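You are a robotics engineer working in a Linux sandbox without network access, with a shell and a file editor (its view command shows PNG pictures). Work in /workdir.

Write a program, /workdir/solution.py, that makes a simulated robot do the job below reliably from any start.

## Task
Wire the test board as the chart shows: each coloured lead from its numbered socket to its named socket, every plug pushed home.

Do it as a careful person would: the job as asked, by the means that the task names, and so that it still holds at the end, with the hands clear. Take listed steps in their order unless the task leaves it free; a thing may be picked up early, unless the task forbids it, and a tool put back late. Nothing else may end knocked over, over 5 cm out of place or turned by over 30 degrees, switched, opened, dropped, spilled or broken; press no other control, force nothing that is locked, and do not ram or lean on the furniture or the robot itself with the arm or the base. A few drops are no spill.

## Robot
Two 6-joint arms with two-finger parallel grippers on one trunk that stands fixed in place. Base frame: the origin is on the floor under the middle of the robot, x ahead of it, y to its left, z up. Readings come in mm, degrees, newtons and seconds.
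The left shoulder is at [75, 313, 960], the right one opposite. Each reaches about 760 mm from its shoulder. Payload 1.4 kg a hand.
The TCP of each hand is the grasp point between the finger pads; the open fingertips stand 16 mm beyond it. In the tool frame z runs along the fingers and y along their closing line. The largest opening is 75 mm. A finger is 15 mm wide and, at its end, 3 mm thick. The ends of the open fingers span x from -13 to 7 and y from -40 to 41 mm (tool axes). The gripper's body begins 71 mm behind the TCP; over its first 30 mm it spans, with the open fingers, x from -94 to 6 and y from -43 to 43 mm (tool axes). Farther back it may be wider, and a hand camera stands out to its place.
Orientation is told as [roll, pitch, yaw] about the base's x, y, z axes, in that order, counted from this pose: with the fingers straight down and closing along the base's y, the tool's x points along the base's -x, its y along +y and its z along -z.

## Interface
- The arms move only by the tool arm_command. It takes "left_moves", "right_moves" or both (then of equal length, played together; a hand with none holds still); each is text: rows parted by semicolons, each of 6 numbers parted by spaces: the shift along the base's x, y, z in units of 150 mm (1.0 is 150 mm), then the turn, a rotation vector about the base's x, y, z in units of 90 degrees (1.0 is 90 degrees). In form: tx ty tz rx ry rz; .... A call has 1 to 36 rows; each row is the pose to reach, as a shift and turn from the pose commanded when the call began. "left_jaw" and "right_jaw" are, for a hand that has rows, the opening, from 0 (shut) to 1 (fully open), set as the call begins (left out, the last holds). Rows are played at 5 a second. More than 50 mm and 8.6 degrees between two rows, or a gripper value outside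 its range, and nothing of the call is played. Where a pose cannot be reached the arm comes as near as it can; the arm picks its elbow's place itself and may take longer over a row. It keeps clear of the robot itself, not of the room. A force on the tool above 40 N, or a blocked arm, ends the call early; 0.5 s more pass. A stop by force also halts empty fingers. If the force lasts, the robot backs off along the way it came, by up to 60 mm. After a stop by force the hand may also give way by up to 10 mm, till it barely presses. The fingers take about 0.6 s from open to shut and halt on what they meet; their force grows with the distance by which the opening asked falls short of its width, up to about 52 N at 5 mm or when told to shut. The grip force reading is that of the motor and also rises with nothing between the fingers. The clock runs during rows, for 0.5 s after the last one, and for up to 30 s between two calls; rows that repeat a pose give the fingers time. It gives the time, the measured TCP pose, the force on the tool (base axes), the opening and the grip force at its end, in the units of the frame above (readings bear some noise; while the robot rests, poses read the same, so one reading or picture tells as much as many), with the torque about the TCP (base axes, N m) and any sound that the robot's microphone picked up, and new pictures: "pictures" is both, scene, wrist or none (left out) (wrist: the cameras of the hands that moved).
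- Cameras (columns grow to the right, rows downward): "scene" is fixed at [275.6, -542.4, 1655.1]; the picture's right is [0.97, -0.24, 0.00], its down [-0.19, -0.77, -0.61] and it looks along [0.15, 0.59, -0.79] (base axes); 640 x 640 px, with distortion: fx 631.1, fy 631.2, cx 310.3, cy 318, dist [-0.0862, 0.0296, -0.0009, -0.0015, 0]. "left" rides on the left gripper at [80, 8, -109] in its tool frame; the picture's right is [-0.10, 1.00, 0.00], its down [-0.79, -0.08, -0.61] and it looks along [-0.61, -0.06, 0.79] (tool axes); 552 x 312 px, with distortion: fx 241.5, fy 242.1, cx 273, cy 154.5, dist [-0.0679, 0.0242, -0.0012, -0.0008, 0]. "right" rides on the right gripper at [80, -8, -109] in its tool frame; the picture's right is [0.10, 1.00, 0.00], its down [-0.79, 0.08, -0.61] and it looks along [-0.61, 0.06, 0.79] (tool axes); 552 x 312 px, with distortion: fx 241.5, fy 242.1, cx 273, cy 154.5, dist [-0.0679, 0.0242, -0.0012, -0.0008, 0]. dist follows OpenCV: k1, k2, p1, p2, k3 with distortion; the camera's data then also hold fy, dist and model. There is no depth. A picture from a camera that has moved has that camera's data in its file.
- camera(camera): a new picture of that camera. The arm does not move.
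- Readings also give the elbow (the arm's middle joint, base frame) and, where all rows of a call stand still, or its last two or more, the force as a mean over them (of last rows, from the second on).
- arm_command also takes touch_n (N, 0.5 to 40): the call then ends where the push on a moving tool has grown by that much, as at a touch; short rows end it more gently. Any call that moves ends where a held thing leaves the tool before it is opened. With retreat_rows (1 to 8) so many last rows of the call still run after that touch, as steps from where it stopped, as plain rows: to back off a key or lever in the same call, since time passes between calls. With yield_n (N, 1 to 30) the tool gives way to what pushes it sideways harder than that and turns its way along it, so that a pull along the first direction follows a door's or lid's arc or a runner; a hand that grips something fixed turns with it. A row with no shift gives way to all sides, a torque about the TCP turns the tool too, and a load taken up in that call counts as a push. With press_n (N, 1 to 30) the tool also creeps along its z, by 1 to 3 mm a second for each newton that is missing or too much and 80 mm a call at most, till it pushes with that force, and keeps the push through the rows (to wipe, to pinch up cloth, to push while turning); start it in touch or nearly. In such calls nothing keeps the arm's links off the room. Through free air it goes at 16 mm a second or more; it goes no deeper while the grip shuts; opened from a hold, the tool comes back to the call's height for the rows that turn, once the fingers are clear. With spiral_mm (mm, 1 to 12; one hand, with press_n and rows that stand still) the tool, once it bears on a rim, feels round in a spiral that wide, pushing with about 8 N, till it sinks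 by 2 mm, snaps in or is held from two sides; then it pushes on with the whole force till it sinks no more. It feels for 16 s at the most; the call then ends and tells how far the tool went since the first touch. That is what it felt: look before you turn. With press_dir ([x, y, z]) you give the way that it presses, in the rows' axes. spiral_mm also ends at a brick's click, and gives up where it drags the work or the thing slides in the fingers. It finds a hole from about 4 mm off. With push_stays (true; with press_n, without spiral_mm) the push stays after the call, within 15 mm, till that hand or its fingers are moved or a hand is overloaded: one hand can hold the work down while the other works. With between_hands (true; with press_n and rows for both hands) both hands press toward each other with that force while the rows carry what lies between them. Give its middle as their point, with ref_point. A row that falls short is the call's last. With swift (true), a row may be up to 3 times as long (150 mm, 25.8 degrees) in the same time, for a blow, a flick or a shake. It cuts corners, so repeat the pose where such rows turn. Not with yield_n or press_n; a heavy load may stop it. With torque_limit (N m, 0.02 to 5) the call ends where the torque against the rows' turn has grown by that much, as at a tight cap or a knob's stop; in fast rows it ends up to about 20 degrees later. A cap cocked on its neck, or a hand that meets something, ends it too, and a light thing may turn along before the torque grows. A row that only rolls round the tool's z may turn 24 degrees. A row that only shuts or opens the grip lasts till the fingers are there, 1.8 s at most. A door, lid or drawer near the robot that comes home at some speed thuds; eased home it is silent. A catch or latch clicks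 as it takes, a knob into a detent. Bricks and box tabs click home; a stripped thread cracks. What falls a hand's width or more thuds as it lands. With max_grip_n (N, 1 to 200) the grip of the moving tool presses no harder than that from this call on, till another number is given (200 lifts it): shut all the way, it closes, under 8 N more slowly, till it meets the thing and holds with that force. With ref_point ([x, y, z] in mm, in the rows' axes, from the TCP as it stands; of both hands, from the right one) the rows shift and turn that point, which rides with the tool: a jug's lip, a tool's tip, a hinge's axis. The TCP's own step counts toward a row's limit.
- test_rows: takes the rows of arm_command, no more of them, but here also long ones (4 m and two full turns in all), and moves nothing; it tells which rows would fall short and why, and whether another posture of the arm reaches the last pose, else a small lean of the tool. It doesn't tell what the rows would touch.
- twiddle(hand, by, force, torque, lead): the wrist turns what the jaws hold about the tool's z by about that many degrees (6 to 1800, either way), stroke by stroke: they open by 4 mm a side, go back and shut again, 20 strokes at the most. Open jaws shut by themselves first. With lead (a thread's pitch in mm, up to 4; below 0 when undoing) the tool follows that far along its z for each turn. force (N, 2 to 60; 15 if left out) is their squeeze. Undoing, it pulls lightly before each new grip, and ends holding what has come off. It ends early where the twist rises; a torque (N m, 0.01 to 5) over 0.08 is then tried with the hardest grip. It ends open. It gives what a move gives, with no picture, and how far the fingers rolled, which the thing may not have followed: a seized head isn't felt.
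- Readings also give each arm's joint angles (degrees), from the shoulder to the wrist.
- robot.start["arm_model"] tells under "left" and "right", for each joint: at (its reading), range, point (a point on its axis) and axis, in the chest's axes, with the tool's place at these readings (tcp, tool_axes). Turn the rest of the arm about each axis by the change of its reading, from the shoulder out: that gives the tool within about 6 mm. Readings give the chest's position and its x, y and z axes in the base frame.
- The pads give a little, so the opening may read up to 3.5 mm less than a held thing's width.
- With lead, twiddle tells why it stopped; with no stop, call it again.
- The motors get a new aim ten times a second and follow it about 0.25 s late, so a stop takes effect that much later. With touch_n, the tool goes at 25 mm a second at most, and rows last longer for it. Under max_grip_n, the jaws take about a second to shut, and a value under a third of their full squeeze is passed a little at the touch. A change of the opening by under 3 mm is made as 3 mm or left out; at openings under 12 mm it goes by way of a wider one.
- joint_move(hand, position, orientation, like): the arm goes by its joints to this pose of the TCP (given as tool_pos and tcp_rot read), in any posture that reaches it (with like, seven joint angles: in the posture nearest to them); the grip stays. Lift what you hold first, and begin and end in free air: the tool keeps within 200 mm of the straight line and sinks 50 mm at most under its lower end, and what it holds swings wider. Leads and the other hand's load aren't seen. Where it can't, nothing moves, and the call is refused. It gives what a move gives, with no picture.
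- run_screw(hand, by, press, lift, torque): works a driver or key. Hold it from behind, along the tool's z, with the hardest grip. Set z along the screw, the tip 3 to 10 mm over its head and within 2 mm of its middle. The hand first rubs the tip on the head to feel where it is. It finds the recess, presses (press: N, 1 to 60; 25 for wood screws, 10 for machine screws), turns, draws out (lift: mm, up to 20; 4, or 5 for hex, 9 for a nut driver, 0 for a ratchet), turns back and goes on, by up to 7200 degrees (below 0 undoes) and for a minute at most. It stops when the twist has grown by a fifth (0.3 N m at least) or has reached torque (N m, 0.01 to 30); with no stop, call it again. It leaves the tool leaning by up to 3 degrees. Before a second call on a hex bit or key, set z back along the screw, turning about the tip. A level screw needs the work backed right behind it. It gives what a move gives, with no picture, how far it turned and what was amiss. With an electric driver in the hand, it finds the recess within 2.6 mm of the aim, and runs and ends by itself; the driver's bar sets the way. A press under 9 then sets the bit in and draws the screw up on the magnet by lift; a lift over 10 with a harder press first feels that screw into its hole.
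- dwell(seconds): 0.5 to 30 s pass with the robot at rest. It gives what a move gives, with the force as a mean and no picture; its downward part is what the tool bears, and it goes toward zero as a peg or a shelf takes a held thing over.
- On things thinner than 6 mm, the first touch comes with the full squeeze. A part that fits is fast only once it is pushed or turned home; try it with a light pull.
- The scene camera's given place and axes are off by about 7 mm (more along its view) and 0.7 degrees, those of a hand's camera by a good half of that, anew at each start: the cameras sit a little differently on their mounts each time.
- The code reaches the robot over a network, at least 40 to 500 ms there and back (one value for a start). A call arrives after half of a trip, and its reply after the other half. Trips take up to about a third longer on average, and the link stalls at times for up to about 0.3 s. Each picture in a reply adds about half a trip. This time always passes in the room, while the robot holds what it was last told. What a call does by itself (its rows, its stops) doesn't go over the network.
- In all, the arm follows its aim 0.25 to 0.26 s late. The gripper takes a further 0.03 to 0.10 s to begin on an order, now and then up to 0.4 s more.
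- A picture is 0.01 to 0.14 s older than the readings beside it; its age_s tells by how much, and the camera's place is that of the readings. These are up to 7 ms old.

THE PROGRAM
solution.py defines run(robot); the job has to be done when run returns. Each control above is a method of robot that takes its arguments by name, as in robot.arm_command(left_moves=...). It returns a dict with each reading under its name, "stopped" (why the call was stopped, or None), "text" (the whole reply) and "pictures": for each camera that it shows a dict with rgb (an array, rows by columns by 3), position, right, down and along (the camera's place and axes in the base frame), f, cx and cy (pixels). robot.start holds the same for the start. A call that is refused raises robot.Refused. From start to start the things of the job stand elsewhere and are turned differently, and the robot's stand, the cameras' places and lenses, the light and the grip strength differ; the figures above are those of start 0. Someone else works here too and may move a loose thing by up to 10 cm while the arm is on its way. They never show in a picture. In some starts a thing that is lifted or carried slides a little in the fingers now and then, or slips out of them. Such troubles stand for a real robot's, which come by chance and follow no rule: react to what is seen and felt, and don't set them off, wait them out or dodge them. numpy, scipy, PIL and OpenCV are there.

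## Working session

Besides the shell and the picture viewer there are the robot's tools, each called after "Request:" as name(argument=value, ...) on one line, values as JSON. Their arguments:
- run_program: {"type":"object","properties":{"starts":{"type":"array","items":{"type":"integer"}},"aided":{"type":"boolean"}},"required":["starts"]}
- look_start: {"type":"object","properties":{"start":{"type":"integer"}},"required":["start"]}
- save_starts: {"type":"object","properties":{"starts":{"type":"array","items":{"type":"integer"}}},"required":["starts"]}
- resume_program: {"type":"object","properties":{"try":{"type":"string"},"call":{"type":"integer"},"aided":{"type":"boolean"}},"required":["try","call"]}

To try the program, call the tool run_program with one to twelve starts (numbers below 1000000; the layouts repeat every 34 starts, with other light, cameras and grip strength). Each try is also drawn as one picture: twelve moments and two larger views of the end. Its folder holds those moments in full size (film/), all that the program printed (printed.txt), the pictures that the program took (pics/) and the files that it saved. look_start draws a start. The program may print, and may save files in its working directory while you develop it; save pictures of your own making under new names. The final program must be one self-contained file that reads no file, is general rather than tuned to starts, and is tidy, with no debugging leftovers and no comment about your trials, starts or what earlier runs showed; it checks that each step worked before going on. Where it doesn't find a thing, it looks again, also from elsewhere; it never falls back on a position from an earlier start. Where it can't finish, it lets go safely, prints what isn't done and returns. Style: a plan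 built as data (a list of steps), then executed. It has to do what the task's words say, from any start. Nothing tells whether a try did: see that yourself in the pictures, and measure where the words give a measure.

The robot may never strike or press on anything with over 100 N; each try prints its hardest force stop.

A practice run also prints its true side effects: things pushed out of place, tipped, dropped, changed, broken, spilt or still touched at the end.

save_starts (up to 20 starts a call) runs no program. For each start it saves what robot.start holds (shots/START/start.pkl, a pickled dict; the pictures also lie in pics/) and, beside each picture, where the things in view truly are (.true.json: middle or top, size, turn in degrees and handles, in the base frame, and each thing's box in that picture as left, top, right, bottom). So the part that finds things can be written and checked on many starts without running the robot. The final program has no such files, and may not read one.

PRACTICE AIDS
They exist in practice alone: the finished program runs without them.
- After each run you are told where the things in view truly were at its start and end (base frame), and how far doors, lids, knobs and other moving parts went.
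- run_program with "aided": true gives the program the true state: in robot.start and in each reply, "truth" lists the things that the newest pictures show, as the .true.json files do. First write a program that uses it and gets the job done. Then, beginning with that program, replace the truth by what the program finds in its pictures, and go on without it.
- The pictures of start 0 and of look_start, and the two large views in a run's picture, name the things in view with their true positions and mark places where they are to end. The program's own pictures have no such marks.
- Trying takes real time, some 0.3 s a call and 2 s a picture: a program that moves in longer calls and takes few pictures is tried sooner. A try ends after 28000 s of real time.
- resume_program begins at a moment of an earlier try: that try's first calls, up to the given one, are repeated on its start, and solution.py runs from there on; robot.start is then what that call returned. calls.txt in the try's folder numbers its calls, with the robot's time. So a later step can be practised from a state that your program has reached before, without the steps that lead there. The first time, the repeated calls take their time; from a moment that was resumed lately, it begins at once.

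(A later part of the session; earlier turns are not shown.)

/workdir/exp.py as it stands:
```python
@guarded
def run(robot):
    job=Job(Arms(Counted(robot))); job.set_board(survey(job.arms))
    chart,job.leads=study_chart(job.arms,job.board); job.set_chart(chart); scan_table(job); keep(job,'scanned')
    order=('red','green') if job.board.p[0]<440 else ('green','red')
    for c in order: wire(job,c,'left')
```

Request:
run_program(starts=[0,30,2,11], aided=true)

```text
start 0: the program ran to its end; ended at 231 s after 95 calls; force stops 0; side effects: tb green lead a is still touched; tb green lead b is still touched; tb green lead is still touched; picture: runs/028_start0/film.png
truly, at the start (base frame, mm): red lead middle [463.0, -318.0, 744.0]; red plug middle [450.0, -218.0, 749.0], turned -4.0 degrees; red plug middle [492.0, -220.0, 747.0], turned -6.0 degrees; green lead middle [576.0, 424.0, 745.0]; green plug middle [532.0, 328.0, 747.0], turned 164.0 degrees; green plug middle [572.0, 329.0, 747.0], turned 162.0 degrees; blue lead middle [646.0, -258.0, 743.0]; blue plug middle [618.0, -162.0, 747.0], turned 4.0 degrees; blue plug middle [660.0, -159.0, 747.0], turned 5.0 degrees; orange lead middle [344.0, 314.0, 743.0]; orange plug middle [349.0, 213.0, 747.0], turned -165.0 degrees; orange plug middle [389.0, 224.0, 747.0], turned -165.0 degrees; purple lead middle [598.0, 425.0, 744.0]; purple plug middle [642.0, 331.0, 747.0], turned -147.0 degrees; purple plug middle [671.0, 360.0, 747.0], turned -147.0 degrees; brown lead middle [572.0, -289.0, 743.0]
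truly, at the end (base frame, mm): red lead middle [463.0, -318.0, 744.0]; red plug middle [450.0, -218.0, 749.0], turned -4.0 degrees; red plug middle [492.0, -220.0, 747.0], turned -6.0 degrees; green lead middle [543.0, 168.0, 929.0]; green plug middle [548.0, 117.0, 1026.0], turned -130.0 degrees; green plug middle [574.0, 207.0, 794.0], turned 90.0 degrees; blue lead middle [646.0, -258.0, 743.0]; blue plug middle [618.0, -162.0, 747.0], turned 4.0 degrees; blue plug middle [660.0, -159.0, 747.0], turned 5.0 degrees; orange lead middle [344.0, 314.0, 743.0]; orange plug middle [389.0, 224.0, 747.0], turned -165.0 degrees; purple lead middle [430.0, 57.0, 756.0]; purple plug middle [440.0, 160.0, 761.0], turned -175.0 degrees; brown lead middle [572.0, -289.0, 743.0]; brown plug middle [535.0, -195.0, 747.0], turned 10.0 degrees; brown plug middle [577.0, -188.0, 747.0], turned 10.0 degrees

start 30: the program ran to its end; ended at 116 s after 56 calls; force stops 0; side effects: none; picture: runs/028_start30/film.png
truly, at the start (base frame, mm): red lead middle [312.0, -86.0, 744.0]; red plug middle [248.0, -17.0, 747.0], turned -17.0 degrees; red plug middle [288.0, -30.0, 747.0], turned -17.0 degrees; green lead middle [450.0, 444.0, 743.0]; green plug middle [424.0, 346.0, 747.0], turned 178.0 degrees; green plug middle [466.0, 345.0, 747.0], turned 178.0 degrees; blue lead middle [536.0, -216.0, 745.0]; blue plug middle [520.0, -114.0, 747.0], turned 1.0 degrees; blue plug middle [554.0, -123.0, 747.0], turned 5.0 degrees; orange lead middle [267.0, 479.0, 743.0]; orange plug middle [232.0, 383.0, 747.0], turned 169.0 degrees; orange plug middle [273.0, 379.0, 747.0], turned 173.0 degrees; purple lead middle [508.0, 492.0, 743.0]; purple plug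 middle [503.0, 391.0, 747.0], turned -171.0 degrees; purple plug middle [544.0, 397.0, 747.0], turned -171.0 degrees; brown lead middle [495.0, -211.0, 743.0]
truly, at the end (base frame, mm): red lead middle [310.0, -86.0, 748.0]; red plug middle [240.0, -23.0, 748.0], turned -14.0 degrees; red plug middle [288.0, -28.0, 747.0], turned -19.0 degrees; green lead middle [450.0, 444.0, 743.0]; green plug middle [466.0, 345.0, 747.0], turned 178.0 degrees; blue lead middle [536.0, -216.0, 745.0]; blue plug middle [520.0, -114.0, 747.0], turned 1.0 degrees; blue plug middle [554.0, -123.0, 747.0], turned 5.0 degrees; orange lead middle [267.0, 479.0, 743.0]; orange plug middle [232.0, 383.0, 747.0], turned 169.0 degrees; orange plug middle [273.0, 379.0, 747.0], turned 173.0 degrees; purple lead middle [508.0, 492.0, 743.0]; purple plug middle [503.0, 391.0, 747.0], turned -171.0 degrees; purple plug middle [544.0, 397.0, 747.0], turned -171.0 degrees; brown lead middle [495.0, -211.0, 743.0]; brown plug middle [423.0, -140.0, 747.0], turned 33.0 degrees

start 2: the program ran to its end; ended at 260 s after 148 calls; force stops 0; side effects: tb red lead a is still touched; tb red lead b is still touched; picture: runs/028_start2/film.png
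truly, at the start (base frame, mm): red lead middle [405.0, -302.0, 743.0]; red plug middle [351.0, -217.0, 747.0], turned 21.0 degrees; red plug middle [390.0, -202.0, 747.0], turned 21.0 degrees; green lead middle [472.0, 426.0, 743.0]; green plug middle [430.0, 335.0, 747.0], turned 168.0 degrees; green plug middle [471.0, 326.0, 747.0], turned 168.0 degrees; blue lead middle [596.0, -294.0, 743.0]; blue plug middle [582.0, -194.0, 747.0], turned -4.0 degrees; blue plug middle [624.0, -197.0, 747.0], turned -4.0 degrees; orange lead middle [333.0, 348.0, 743.0]; orange plug middle [260.0, 279.0, 747.0], turned 146.0 degrees; orange plug middle [295.0, 255.0, 747.0], turned 146.0 degrees; purple lead middle [541.0, 413.0, 743.0]; purple plug middle [514.0, 316.0, 747.0], turned 177.0 degrees; purple plug middle [556.0, 313.0, 747.0], turned 177.0 degrees; brown lead middle [477.0, -280.0, 743.0]
truly, at the end (base frame, mm): red lead middle [469.0, 69.0, 916.0]; red plug middle [483.0, 123.0, 798.0], turned -92.0 degrees; red plug middle [425.0, 22.0, 1010.0], turned -66.0 degrees; green lead middle [472.0, 426.0, 743.0]; green plug middle [430.0, 335.0, 747.0], turned 168.0 degrees; green plug middle [471.0, 326.0, 747.0], turned 168.0 degrees; orange lead middle [333.0, 348.0, 743.0]; orange plug middle [260.0, 279.0, 747.0], turned 146.0 degrees; orange plug middle [295.0, 255.0, 747.0], turned 146.0 degrees; purple lead middle [541.0, 413.0, 743.0]; purple plug middle [514.0, 316.0, 747.0], turned 177.0 degrees; purple plug middle [556.0, 313.0, 747.0], turned 177.0 degrees; brown lead middle [477.0, -280.0, 743.0]; white lead middle [267.0, 270.0, 748.0]; white plug middle [272.0, 171.0, 747.0], turned 171.0 degrees; yellow lead middle [281.0, -237.0, 743.0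]

start 11: the program ran to its end; ended at 255 s after 143 calls; force stops 0; side effects: tb red lead a is still touched; tb red lead b is still touched; picture: runs/028_start11/film.png
truly, at the start (base frame, mm): red lead middle [381.0, -297.0, 743.0]; red plug middle [341.0, -204.0, 747.0], turned 11.0 degrees; red plug middle [382.0, -196.0, 747.0], turned 11.0 degrees; green lead middle [449.0, 397.0, 743.0]; green plug middle [437.0, 297.0, 747.0], turned -175.0 degrees; green plug middle [479.0, 300.0, 747.0], turned -175.0 degrees; blue lead middle [483.0, -292.0, 745.0]; blue plug middle [518.0, -195.0, 747.0], turned -27.0 degrees; blue plug middle [552.0, -222.0, 747.0], turned -32.0 degrees; orange lead middle [249.0, 290.0, 744.0]; orange plug middle [227.0, 191.0, 747.0], turned 180.0 degrees; orange plug middle [269.0, 191.0, 747.0], turned 179.0 degrees; purple lead middle [611.0, 397.0, 743.0]; purple plug middle [547.0, 319.0, 747.0], turned 153.0 degrees; purple plug middle [584.0, 299.0, 747.0], turned 153.0 degrees; brown lead middle [455.0, -298.0, 744.0]
truly, at the end (base frame, mm): red lead middle [491.0, 69.0, 968.0]; red plug middle [477.0, 110.0, 854.0], turned -105.0 degrees; red plug middle [431.0, 62.0, 1055.0], turned -23.0 degrees; green lead middle [449.0, 397.0, 743.0]; green plug middle [437.0, 297.0, 747.0], turned -175.0 degrees; green plug middle [479.0, 300.0, 747.0], turned -175.0 degrees; blue lead middle [483.0, -292.0, 745.0]; blue plug middle [518.0, -195.0, 747.0], turned -27.0 degrees; blue plug middle [552.0, -222.0, 747.0], turned -32.0 degrees; orange lead middle [249.0, 290.0, 744.0]; orange plug middle [227.0, 191.0, 747.0], turned 180.0 degrees; orange plug middle [269.0, 191.0, 747.0], turned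 179.0 degrees; purple lead middle [611.0, 397.0, 743.0]; purple plug middle [547.0, 319.0, 747.0], turned 153.0 degrees; purple plug middle [584.0, 299.0, 747.0], turned 153.0 degrees; brown lead middle [455.0, -298.0, 744.0]
```

```bash
cd /workdir; wc -l src/*.py exp.py
```

```text
  199 src/a_base.py
  271 src/b_fit.py
  268 src/c_see.py
  225 src/d_motion.py
   99 src/dev.py
   99 src/e_survey.py
  576 src/f_job.py
    6 exp.py
 1743 total
```

```bash
cd /workdir; cat src/f_job.py
```

```text
# ---------------------------------------------------------------- holding a plug
# A hold is the plug's pose in the tool's frame. The plugging hand holds a plug by its neck, the helper by its
# front, so that one can pass it to the other. A hold by the rear only serves to pass it to the helper.

PAD_CORNERS = np.array([(5.5, 0, -15), (5.5, 0, 16), (-8, 0, 16), (-13, 0, 6), (-26.5, 0, -14.5)])
PAD = np.concatenate([np.linspace(a, b, 30) for a, b in zip(PAD_CORNERS, PAD_CORNERS[1:])])
PAD_MIDDLE = np.array([-2.5, 0.0, 11.0])
GRIP_FORCE = 30.0
WIDE_SIDE, NARROW_SIDE = (14.3, 16.3), (12.4, 14.3)  # the opening that is read
WIDTHS = {"neck": WIDE_SIDE, "rear": (12.4, 21.0), "front": (8.5, 16.3)}


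def hold_by(part, slant, depth):
    """The hold with the plug's tip slanted from the fingers toward the camera, and the fingertips depth past its axis."""
    tip = ry(slant) @ UP
    R = np.c_[[0, 1, 0], np.cross(tip, [0, 1, 0]), tip]
    past, along = PAD @ R[:, 1] * np.sign(slant), PAD @ tip
    axis = past.max() - depth
    near = np.abs(past - axis) < 3
    shoulder = along[near].min() + 5 if part == "front" else along[near].max() + 10
    return Pose(R @ [0, axis * np.sign(slant), shoulder], R)


def slant_of(hold):
    return np.degrees(np.arctan2(hold.R[0, 2], hold.R[2, 2]))


def squared(hold):
    """A hold as the shut fingers make it: the plug midway between them and flat against their pads."""
    tip = unit(hold.R[:, 2] * [1, 0, 1])
    wide = np.array([0.0, np.sign(hold.R[1, 0]), 0.0])
    return Pose(hold.p * [1, 0, 1], np.c_[wide, np.cross(tip, wide), tip])


def grasp_of(plug, hold, flip=0):
    """The tool pose that has a plug, or that plug turned by flip about its axis, in a hold."""
    return compose(Pose(plug.p, plug.R @ rz(flip)), inverse(hold))


HOLDS = {"neck": hold_by("neck", 50, 8), "front": hold_by("front", 88, 6)}


# ---------------------------------------------------------------- the job's state

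BOARD_BOX = ((WOOD[0, 0], WOOD[0, 1], -15.0), (WOOD[1, 0], WOOD[1, 1], 55.0))
UPRIGHT = np.array([[0.0, 1.0, 0.0], [1.0, 0.0, 0.0], [0.0, 0.0, -1.0]])  # a seated plug's axes in the board's frame
CABLE_LENGTH, BEND_RADIUS = 309.0, 18.0


class Job:
    """The bench as it was found, and how far the work has got."""

    def __init__(self, arms):
        self.arms = arms
        self.board = self.chart = self.leads = None
        self.views = []  # pictures of the table
        self.grips = {}  # for each hand that holds the lead in work: by which part of a plug
        self.holds = {}  # and how
        self.anchor = None  # the socket that holds its other end
        self.seated = set()
        arms.slack = self.slack

    def set_board(self, board):
        self.board = board
        self.arms.boxes["board"] = (board, *BOARD_BOX)

    def set_chart(self, chart):
        self.chart = chart
        self.arms.boxes["chart"] = (chart, *CHART_CARD)

    def board_in(self, view):
        """The board as a picture shows it, which takes out what is left of that arm's errors."""
        seen, support = fit_board(view, self.board, 2.5)
        if support < 60:
            raise Failed("the board is not where it was")
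        return seen

    def plug_at(self, socket):
        return compose(self.board, Pose(mouth(socket), UPRIGHT))

    def plug_of(self, hand):
        return compose(self.arms.pose(hand), self.holds[hand])

    def slack(self, poses):
        """How much of the cable is to spare with the hands at these poses."""
        ends = [compose(poses[hand], hold) for hand, hold in self.holds.items()]
        ends += [self.plug_at(self.anchor)] if self.anchor else []
        if len(ends) < 2:
            return np.inf
        span = place(ends[1], BOOT_END * UP) - place(ends[0], BOOT_END * UP)
        bends = np.arccos(np.clip([-ends[0].R[:, 2] @ unit(span), ends[1].R[:, 2] @ unit(span)], -1, 1))
        return CABLE_LENGTH - dist(span) - BEND_RADIUS * (bends - np.sin(bends)).sum()

    def has_plug(self, hand, part):
        low, high = WIDTHS[part]
        return low < self.arms.width(hand) < high

    def check_grips(self):
        for hand, part in self.grips.items():
            if not self.has_plug(hand, part):
                raise Failed(f"the plug has slipped in the {hand} hand")

    def move(self, goals, **options):
        if not self.arms.move(goals, **options):
            raise Failed("a move was stopped")
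        self.check_grips()

    def travel(self, goals, step=30.0, **nearer):
        self.arms.travel(goals, step, **nearer)
        self.check_grips()

    def take(self, hand, part, plug):
        """Shuts a hand on a plug, and tells whether it has it."""
        hold = squared(compose(inverse(self.arms.pose(hand)), plug))
        width = self.arms.grip(hand, 0.0, GRIP_FORCE, 7)
        if self.has_plug(hand, part):
            on_edge = NARROW_SIDE[0] < width < NARROW_SIDE[1]
            self.grips[hand], self.holds[hand] = part, Pose(hold.p, hold.R @ rz(90 * on_edge))
        return hand in self.grips

    def let_go(self, hand, width=34.0, back=0.0):
        self.grips.pop(hand, None)
        self.holds.pop(hand, None)
        self.arms.arm[hand].hanging = np.zeros(3)
        self.arms.grip(hand, width)
        if back:
            self.arms.move({hand: backed(self.arms.aim(hand), back)}, step=18)

    def watch(self, hand, **doubts):
        """Looks how the plug sits in a hand; gives the picture."""
        view = self.arms.look(hand)
        plug = held_plug(view, self.arms.pose(hand), self.holds[hand], **doubts)
        if plug.support < 15:
            raise Failed("the plug is not where it was in the fingers")
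        self.holds[hand] = plug.pose
        return view


def backed(pose, by):
    return shifted(pose, -by * pose.R[:, 2])


def turned(pose, angle, about):
    """A pose swung about the vertical through a point."""
    return Pose(about + rz(angle) @ (pose.p - about), rz(angle) @ pose.R)


def facing(hand, point, turn, tilt, roll=0.0):
    """A tool pose at a point, its fingers turned by turn from straight away from the shoulder, toward the other arm."""
    return Pose(np.array(point, float), pointing(heading(point - shoulder(hand)) - SIDE[hand] * turn, tilt) @ rz(roll))


def liked(options):
    """Options that begin with their cost, the cheapest first and without it."""
    return [rest for _, *rest in sorted(options, key=lambda option: option[0])]


def strain(arms, hand, pose):
    """A cost for a pose: how near it is to the joints' limits, and how far from where the arm is."""
    room = arms.arm[hand].room(pose)
    if room < 3:
        return np.inf
    return 2 * max(25 - room, 0) + dist(joints(hand, pose)[0], joints(hand, arms.aim(hand))[0]) / 8


def reach_in(job, hand, grasp, by):
    """Goes the last of the way to a grasp, from by before it, allowing for the arm's sag."""
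    arms = job.arms
    job.move({hand: shifted(grasp, arms.aim(hand).p - arms.pose(hand).p)}, step=by / 3, rest=2)
    arms.settle(hand, grasp, 1.0, 2)


# ---------------------------------------------------------------- picking a lead off the table

def table_view(job, hand, target, distance):
    view = look_down(job.arms, hand, np.r_[target[:2], TABLE_Z], distance)
    view.cover_box(job.board, BOARD_BOX[0], np.r_[BOARD_BOX[1][:2], 20])
    view.cover_box(job.chart, CHART_CARD[0], np.r_[0, CHART_CARD[1][1:]])
    return view


def scan_table(job):
    """Takes pictures of the table on both sides of the board."""
    job.views = []
    for hand in HANDS:
        for x in (-130, 20, 170):
            job.views.append(table_view(job, hand, place(job.board, [x, SIDE[hand] * 250, 0]), 300))
        job.arms.travel({hand: HOME[hand]})


def side_of(job, point):
    return "left" if point[1] > job.board.p[1] else "right"


def last_seen(job, colour):
    """Where the pictures of the table show a plug of this colour, the clearest first."""
    plugs = [plug for view in job.views for plug in lying_plugs(view, colour, place(job.board, [30, 0, 0]), (330, 480))]
    return [plug.pose.p for plug in sorted(plugs, key=lambda plug: -plug.support)]


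def find_lying(job, colour):
    """The plugs of a lead on the table, as they lie now."""
    for fresh in (False, True):
        if fresh:
            scan_table(job)
        for point in last_seen(job, colour)[:2]:
            hand = side_of(job, point)
            job.arms.travel({OTHER[hand]: HOME[OTHER[hand]]})
            plugs = lying_plugs(table_view(job, hand, point, 240), colour, point, (150, 150))
            if plugs:
                return [plug.pose for plug in plugs[:2]]
    raise Failed(f"the {colour} lead was not found")


def level(plug):
    """A lying plug's pose made exactly flat, its y up."""
    tip = unit(plug.R[:, 2] * [1, 1, 0])
    return plug_at(place(plug, PLUG_MIDDLE), tip, np.cross(UP, tip))


def table_grasp(plug, part, slant, skew):
    """The tool pose that takes a lying plug, with the fingers turned by skew from square to it."""
    grasp = grasp_of(level(plug), hold_by(part, slant, 4.5), 180 * (slant > 0))
    return turned(grasp, skew, place(grasp, PAD_MIDDLE))


def plan_pick(job, hand, plugs, part):
    """Which plug to take and how; a hold by the front needs fingers that are nearly square to the plug."""
    exact = part == "front"
    slants = (-65, -75, -60, -85, 90, 100, 110, 80) + (() if exact else (-55, -50, -44, 120, 130, 136))
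    skews = (0, 6, -6, 12, -12) if exact else (0, 12, -12, 24, -24, 35, -35, 42, -42)
    ways = liked((3 * slants.index(slant) + abs(skew) + 2 * k, plug, slant, skew)
                 for k, plug in enumerate(plugs) for slant in slants for skew in skews)
    grasps = [table_grasp(plug, part, slant, skew) for plug, slant, skew in ways]
    on = job.arms.best(([{hand: grasp}, {hand: above(grasp)}] for grasp in grasps), enough=16, table=20, board=15)[0][hand]
    return next(way for way, grasp in zip(ways, grasps) if grasp is on)


def above(grasp):
    return shifted(backed(grasp, 35), 20 * UP)


def grip_lying(job, hand, colour, part, plug, slant, skew):
    """Takes a plug where it lies."""
    arms = job.arms
    arms.grip(hand, 30.0 + abs(skew) / 3, rows=1)
    arms.travel({hand: above(table_grasp(plug, part, slant, skew))})
    for doubt in (7, 2):
        closer = plug_near(arms.look(hand), plug, colour, doubt)
        if not closer:
            raise Failed(f"the {colour} lead is not where it was seen")
        plug = closer.pose
        grasp = table_grasp(plug, part, slant, skew)
        if doubt > 2:
            job.move({hand: shifted(grasp, 18 * UP)}, step=20, rest=3)
    arms.settle(hand, shifted(grasp, 18 * UP), 1.0, 1)
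    reach_in(job, hand, grasp, 18)
    if not job.take(hand, part, turned(plug, skew, place(grasp, PAD_MIDDLE))):
        raise Failed(f"the {colour} plug was missed")


def bring_nearer(job, hand, colour, plugs):
    """Moves a plug to where the hand can take it squarely."""
    arms = job.arms
    grip_lying(job, hand, colour, "rear", *plan_pick(job, hand, plugs, "rear"))
    start, plug = arms.aim(hand), job.plug_of(hand)
    options = []
    for x, y, turn in itertools.product((-20, 20, -60), (260, 300), range(-60, 61, 15)):
        there = np.r_[place(job.board, [x, SIDE[hand] * y, 0])[:2], plug.p[2]]
        laid = Pose(there, rz(turn) @ plug.R)
        options.append((abs(turn) + strain(arms, hand, table_grasp(laid, "front", -65, 0)), grasp_of(laid, job.holds[hand])))
    goal = arms.best(([{hand: pose}] for pose, in liked(options)), enough=16, table=20, board=15)[0][hand]
    job.move({hand: shifted(start, 40 * UP)}, step=15)
    job.move({hand: shifted(goal, 40 * UP)}, step=20)
    job.move({hand: shifted(goal, 2 * UP)}, step=12, rest=1)
    job.let_go(hand, back=50)
    plugs = lying_plugs(table_view(job, hand, goal.p, 240), colour, goal.p, (150, 150))
    if not plugs:
        raise Failed(f"the {colour} lead is not where it was laid")
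    return [plug.pose for plug in plugs[:2]]


def pick_up(job, lead, plugging):
    """Takes a lead by one plug and lifts it straight up, so that any other that lies across it drops off."""
    arms, plugs = job.arms, find_lying(job, lead.colour)
    hand = side_of(job, plugs[0].p)
    part = "rear" if hand == plugging else "front"
    try:
        way = plan_pick(job, hand, plugs, part)
    except Failed:
        way = plan_pick(job, hand, bring_nearer(job, hand, lead.colour, plugs), part)
    grip_lying(job, hand, lead.colour, part, *way)
    start = arms.aim(hand)
    job.move({hand: shifted(start, 60 * UP)}, step=12)
    for z in (1000.0, 1270.0):
        tops = [np.r_[start.p[:2] + share * (shoulder(hand) - start.p)[:2], z] for share in (0, 0.1, 0.2, -0.2, 0.3, -0.4)]
        job.travel(*arms.best([{hand: pose}] for top in tops for pose in easy_on_cable(job, hand, top, -UP)[:3]), step=25)
    arms.arm[hand].hanging = -LEAD_LENGTH * UP


# ---------------------------------------------------------------- passing a plug from hand to hand

LEAD_LENGTH = 365.0  # from the fingers to the plug that hangs from them
STAGE_Z = 1320.0


def stage(job, holder):
    """Where the lead is hung from: between the arms, high over the board."""
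    return np.array([420.0, SIDE[holder] * 30.0, STAGE_Z])


def bend(job, hand, pose, way):
    """How far the cable has to bend, from a hand at this pose, to run a given way."""
    return np.degrees(np.arccos(np.clip(-pose.R @ job.holds[hand].R[:, 2] @ unit(way), -1, 1)))


def easy_on_cable(job, hand, point, way, turns=range(-60, 61, 20)):
    """Poses of a hand at a point, first the easy ones in which its cable leaves the given way."""
    poses = [facing(hand, point, *angles) for angles in itertools.product(turns, (20, 40, 60, 80, 95, 110), range(-180, 180, 30))]
    costs = [(strain(job.arms, hand, pose) + bend(job, hand, pose, way) / 2, pose) for pose in poses]
    return [pose for pose, in liked(option for option in costs if option[0] < np.inf)]


def meeting(job, taker, part, points, tail):
    """Poses of both hands in which the taker has the giver's plug at one of some points, its cable leaving about toward tail."""
    arms, giver = job.arms, OTHER[taker]
    given, wanted = job.holds[giver], HOLDS[part]
    flips = [flip for flip in (0, 180) if (given.R @ rz(flip))[2, 1] * wanted.R[2, 1] < 0.3]
    axes = [rz(azimuth) @ ry(180 + lean) @ rz(roll) for lean in range(0, 181, 15) for roll in range(0, 360, 15)
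            for azimuth in (range(0, 360, 30) if lean % 180 else (0,))]
    options = []
    for rank, point in enumerate(points):
        for R in axes:
            plug = Pose(point, R)
            hold = grasp_of(plug, given)
            if hold.R[:, 2] @ (point - shoulder(giver)) > 0 and arms.arm[giver].room(hold) > 3:
                cost = 3 * rank + np.degrees(np.arccos(np.clip(-R[:, 2] @ tail, -1, 1))) / 2 + strain(arms, giver, hold)
                options += [(cost + strain(arms, taker, grasp), hold, grasp) for flip in flips for grasp in [grasp_of(plug, wanted, flip)]]
        if sum(option[0] < 80 for option in options) > 20:
            break
    return arms.best(([{giver: hold, taker: backed(grasp, by)} for by in (0, 70)]
                      for hold, grasp in liked(option for option in options if option[0] < np.inf)), hands=40)[0]


def hand_over(job, colour, taker, part, points, tail):
    """One hand takes the plug that the other holds, which then lets go."""
    arms, giver = job.arms, OTHER[taker]
    job.watch(giver, across=1.5, along=3.0, slant=8.0)
    arms.grip(taker, 30.0, rows=1)
    poses = meeting(job, taker, part, points, tail)
    job.travel({giver: poses[giver], taker: backed(poses[taker], 70)}, step=25)
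    job.watch(giver, slant=4.0)
    for shift in (0.0, 2.0, 4.0):
        plug = job.plug_of(giver)
        flip = min((0, 180), key=lambda flip: angle_of(grasp_of(plug, HOLDS[part], flip).R @ poses[taker].R.T))
        for doubt, depth, by in ((14, 4.0, 25), (3, 2.0, 0)):
            seen = plug_near(arms.look(taker), plug, colour, doubt, depth, 2.0)
            if not seen:
                raise Failed("the plug was not seen in the other hand")
            plug = seen.pose
            grasp = grasp_of(backed(plug, shift if part == "neck" else -shift), HOLDS[part], flip)
            if by:
                job.move({taker: backed(grasp, by)}, step=20, rest=3)
        reach_in(job, taker, grasp, 25)
        if job.take(taker, part, plug):
            hanging = arms.arm[giver].hanging
            job.let_go(giver, back=70)
            arms.arm[taker].hanging = hanging
            return job.check_grips()
        job.let_go(taker, 30.0, back=60)
    raise Failed("the plug could not be handed over")


def give_to_helper(job, lead, plugging):
    top = stage(job, plugging)
    hand_over(job, lead.colour, OTHER[plugging], "front", [top * [1, 0, 1] - [x, 0, z] for z in (60, 120) for x in (0, 40)], -UP)


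def take_from_helper(job, lead, plugging):
    anchor, s = job.plug_at(lead.named).p, SIDE[plugging]
    points = [anchor + [x, y, z] for x in (-100, -60, -140, -20) for y in range(-160, 161, 40) for z in (190, 160, 130)]
    points = sorted((point for point in points if dist(point, anchor) < 240), key=lambda point: dist(point, [440, 20 * s, 1000]))
    hand_over(job, lead.colour, plugging, "neck", points[:12], UP)
    job.travel({OTHER[plugging]: HOME[OTHER[plugging]]})


# ---------------------------------------------------------------- catching the hanging end

def hanging_grasps(job, hand, plug):
    """Tool poses that take a hanging plug by its neck, each after its cost."""
    return [(strain(job.arms, hand, grasp), grasp) for flip in (0, 180) for grasp in [grasp_of(plug, HOLDS["neck"], flip)]]


def hanging_end(job, holder, pose):
    """How the free plug of a lead without kinks would hang from a hand at this pose."""
    upper = compose(pose, job.holds[holder])
    tail = -upper.R[:, 2]
    angle = np.radians(bend(job, holder, pose, -UP))
    wide = rotmat(angle * unit(np.cross(tail, -UP))) @ upper.R[:, 0]
    droop = BEND_RADIUS * (unit(tail * [1, 1, 0]) * (1 - np.cos(angle)) + (angle - np.sin(angle)) * UP)
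    return plug_at(place(upper, BOOT_END * UP) + droop - (CABLE_LENGTH + 10) * UP, -UP, wide)


def hang_lead(job, hand):
    """The helper hangs the lead where the plugging hand can best take its other plug; gives that plug's likely pose."""
    arms, holder = job.arms, OTHER[hand]
    options = []
    for rank, pose in enumerate(easy_on_cable(job, holder, stage(job, holder), -UP, range(-60, 81, 15))[:60]):
        options += [(cost + rank / 2, pose, grasp) for cost, grasp in hanging_grasps(job, hand, hanging_end(job, holder, pose))]
    poses = arms.best([{holder: pose, hand: backed(grasp, 120)}] for pose, grasp in liked(options))[0]
    job.travel(poses)
    return hanging_end(job, holder, poses[holder]), heading(poses[hand].R[:, 2])


def face_hanging(job, hand, middle, yaws, back):
    """Turns a hand's camera on a place in the air, along one of these headings; gives that heading."""
    poses = (Pose(middle - R @ [-3, 0, back], R) for tilt in (70, 80, 58) for yaw in yaws for R in [pointing(yaw, tilt)])
    goal = job.arms.best([{hand: pose}] for pose in poses)[0]
    job.travel(goal)
    return heading(goal[hand].R[:, 2])


def still_plug(job, hand, colour, middle, half):
    """Watches a hanging plug until it has stopped swinging; gives the last picture and the plug, or None for it."""
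    sights = []
    for count in range(14):
        view = job.arms.look(hand)
        plug = hanging_plug(view, colour, middle, half)
        if not plug:
            break
        sights.append(unit(place(plug.pose, PLUG_MIDDLE) - view.pose.p))
        if count % 2 == 0:
            time.sleep(job.arms.chance.uniform(0, 0.4))
        elif dist(*sights[-2:]) * dist(plug.pose.p, view.pose.p) < 1.2:
            break
        else:
            job.arms.wait(5.0)
    return view, plug


def find_hanging(job, hand, colour, guess, sureness, half, yaw):
    """Finds a hanging plug from two sides, and how sure its roll is; the hand ends facing it about along yaw."""
    middle, turns = place(guess, PLUG_MIDDLE), SIDE[hand] * np.array([40, -40, 28, -28, 55, -55])
    for attempt in range(3):
        first_yaw = face_hanging(job, hand, middle, yaw + np.roll(turns, -attempt), 55 + half)
        view, first = still_plug(job, hand, colour, middle, half)
        if first:
            near = place(first.pose, PLUG_MIDDLE)
            yaws = [yaw + turn for turn in (0, 10, -10, 20, -20, 35, -35) if abs(wrap(yaw + turn - first_yaw)) > 24]
            face_hanging(job, hand, near, yaws, 60)
            views = [view, job.arms.look(hand)]
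            second = hanging_plug(views[1], colour, near, 25)
            if second:
                return plug_from(views, [first.pose, second.pose], guess.R[:, 0], sureness)
        half += 20
    raise Failed("the hanging plug was not found")


def line_up(job, hand, plug):
    """Has the helper turn and shift the hanging lead, if need be, so that the plug can be taken.

    Gives where the plug should be then, the pose to take it in, and whether it was moved.
    """
    arms, holder = job.arms, OTHER[hand]
    top, options = arms.aim(holder), []
    for swing, x, y in itertools.product(range(-120, 121, 10), (0, 50, -40), (0, 50, -50)):
        by = np.array([x, y, 15.0 if top.p[2] < STAGE_Z + 5 else -15.0]) * any((swing, x, y))
        pose, moved = (shifted(turned(thing, swing, top.p), by) for thing in (top, plug))
        cost = strain(arms, holder, pose) + dist(by) / 5 + 30 * by.any()
        options += [(cost + more, pose, moved, grasp, by.any()) for more, grasp in hanging_grasps(job, hand, moved)]
    options = liked(option for option in options if option[0] < np.inf)
    arms.arm[holder].hanging = np.zeros(3)
    poses = arms.best([{holder: pose, hand: backed(grasp, by)} for by in (0, 60)] for pose, _, grasp, _ in options)[0]
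    _, moved, grasp, changed = next(option for option in options if option[0] is poses[holder])
    arms.arm[holder].hanging = place(plug, PLUG_MIDDLE) - top.p
    if changed:
        job.travel({holder: poses[holder], hand: backed(poses[hand], 100)}, step=20, hands=15)
        arms.arm[holder].hanging = place(moved, PLUG_MIDDLE) - poses[holder].p
    return moved, poses[hand], changed


def catch(job, lead, hand):
    """The plugging hand takes the plug that hangs from the helper, across the wide side of its neck."""
    arms, holder = job.arms, OTHER[hand]
    arms.arm[holder].hanging = -LEAD_LENGTH * UP
    arms.grip(hand, 40.0, rows=1)
    plug, yaw = hang_lead(job, hand)
    sureness, half = 2.0, 60
    for _ in range(7):
        plug, sureness = find_hanging(job, hand, lead.colour, plug, min(sureness, 6.0), half, yaw)
        plug, grasp, changed = line_up(job, hand, plug)
        yaw, half = heading(grasp.R[:, 2]), 30
        if changed:
            continue
        job.travel({hand: backed(grasp, 60)}, hands=25)
        job.move({hand: backed(grasp, 28)}, step=20, rest=3)
        closer = plug_near(arms.look(hand), plug, lead.colour, 6, 1.0)
        if closer:
            grasp, plug = compose(compose(closer.pose, inverse(plug)), grasp), closer.pose
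            reach_in(job, hand, grasp, 28)
            if job.take(hand, "neck", plug):
                arms.arm[holder].hanging = np.zeros(3)
                return job.move({holder: shifted(arms.aim(holder), -50 * UP)})
            if NARROW_SIDE[0] < arms.width(hand) < NARROW_SIDE[1]:
                plug, sureness = Pose(plug.p, plug.R @ rz(90)), 6.0
        job.let_go(hand, 40.0, back=60)
    raise Failed("the hanging plug could not be taken")


# ---------------------------------------------------------------- plugging in

TIP_LENGTH = TIP_END[2]


def pressing(hand, pose, force):
    """The aim that makes the soft joints put this force on the fingertips without giving way."""
    q = joints(hand, pose)[0]
    tool, axes, places = forward(hand, q)
    torque = (axes * np.cross(place(tool, [-6, 0, 12]) - places, force)).sum(1) / 1000
    return forward(hand, q + np.degrees(torque / JOINT_STIFFNESS))[0]


def tool_for(board, tip, hold):
    """The tool pose that has the held plug upright, the end of its tip at this point of the board."""
    return grasp_of(compose(board, Pose(tip + TIP_LENGTH * UP, UPRIGHT)), hold, 180 * (hold.R[1, 0] < 0))


def carry(job, hand, poses):
    """Takes the plugging hand to the first of its poses; the helper, if it holds the lead, stays within reach of them all."""
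    arms, helper, goals = job.arms, OTHER[hand], {hand: poses[0]}
    if helper in job.grips:
        offsets = [(-40, 60, 250), (-40, 110, 220), (0, 110, 220), (-60, 160, 180), (-20, 190, 160), (-90, 190, 140)]
        points = [poses[-1].p + [x, SIDE[helper] * y, z] for x, y, z in offsets]
        goals[helper] = arms.best(([{helper: other, hand: pose} for pose in poses] for point in points
                                   for other in easy_on_cable(job, helper, point, poses[0].p + 60 * UP - point)[:8]),
                                  enough=min(CLEAR, 4 * arms.arm[hand].room(*poses)) - 1, board=100, stand=25)[0][helper]
    job.travel(goals, step=25, board=30, stand=25)


def on_board(job, hand, board):
    return compose(inverse(board), job.plug_of(hand))


def plug_in(job, hand, socket):
    """Finds the socket's opening with the tip, pushes the plug home and lets go of it."""
    arms, hole, board = job.arms, mouth(socket), job.board
    carry(job, hand, [tool_for(board, hole + z * UP, job.holds[hand]) for z in (45, -TIP_LENGTH)])
    for attempt, miss in enumerate((0.0, 0.0, 2.0, -2.0, 4.0, -4.0)):
        job.move({hand: tool_for(board, hole + 8 * UP, job.holds[hand])}, step=12, rest=2)
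        board = job.board_in(job.watch(hand, across=1.5 if attempt == 0 else 0.4, slant=4.0))
        for height in (4.0, 1.5):
            goal = tool_for(board, hole + [miss, 0, height], job.holds[hand])
            arms.settle(hand, goal, 0.0, 1)
        aim = shifted(arms.aim(hand), (goal.p - arms.pose(hand).p) * [1, 1, 0] - 5.5 * UP)
        rub = [(0, 0), (0, 0), (1, 0), (2, 0), (2, 0), (0, 1), (-2, 0), (-3, 0), (-3, 0), (0, -1), (2, 0), (0, 0), (0, 0), (0, 0)]
        arms.play({hand: [pressing(hand, aim, board.R @ [x, y, -2.0]) for x, y in rub]})
        board = job.board_in(arms.look(hand))
        tip = place(on_board(job, hand, board), TIP_LENGTH * UP) - hole
        if tip[2] < -1.5 and dist(tip[:2]) < 3.5:
            break
        job.move({hand: shifted(arms.pose(hand), 9 * UP)}, step=10)
    else:
        raise Failed("the plug did not find its socket")
    aim = shifted(arms.pose(hand), -9 * UP)
    for force in (10, 15, 19, 23, 27, 31, 35):
        job.move({hand: pressing(hand, aim, -force * UP)}, step=15, rest=3)
        if "snap" in arms.readings["text"]:
            break
    else:
        raise Failed("the plug did not snap home")
    job.move({hand: pressing(hand, arms.pose(hand), -3 * UP)}, step=20, rest=2)
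    job.seated.add(socket)
    job.anchor = None if job.anchor else socket
    job.let_go(hand, 28.0, back=80)
```

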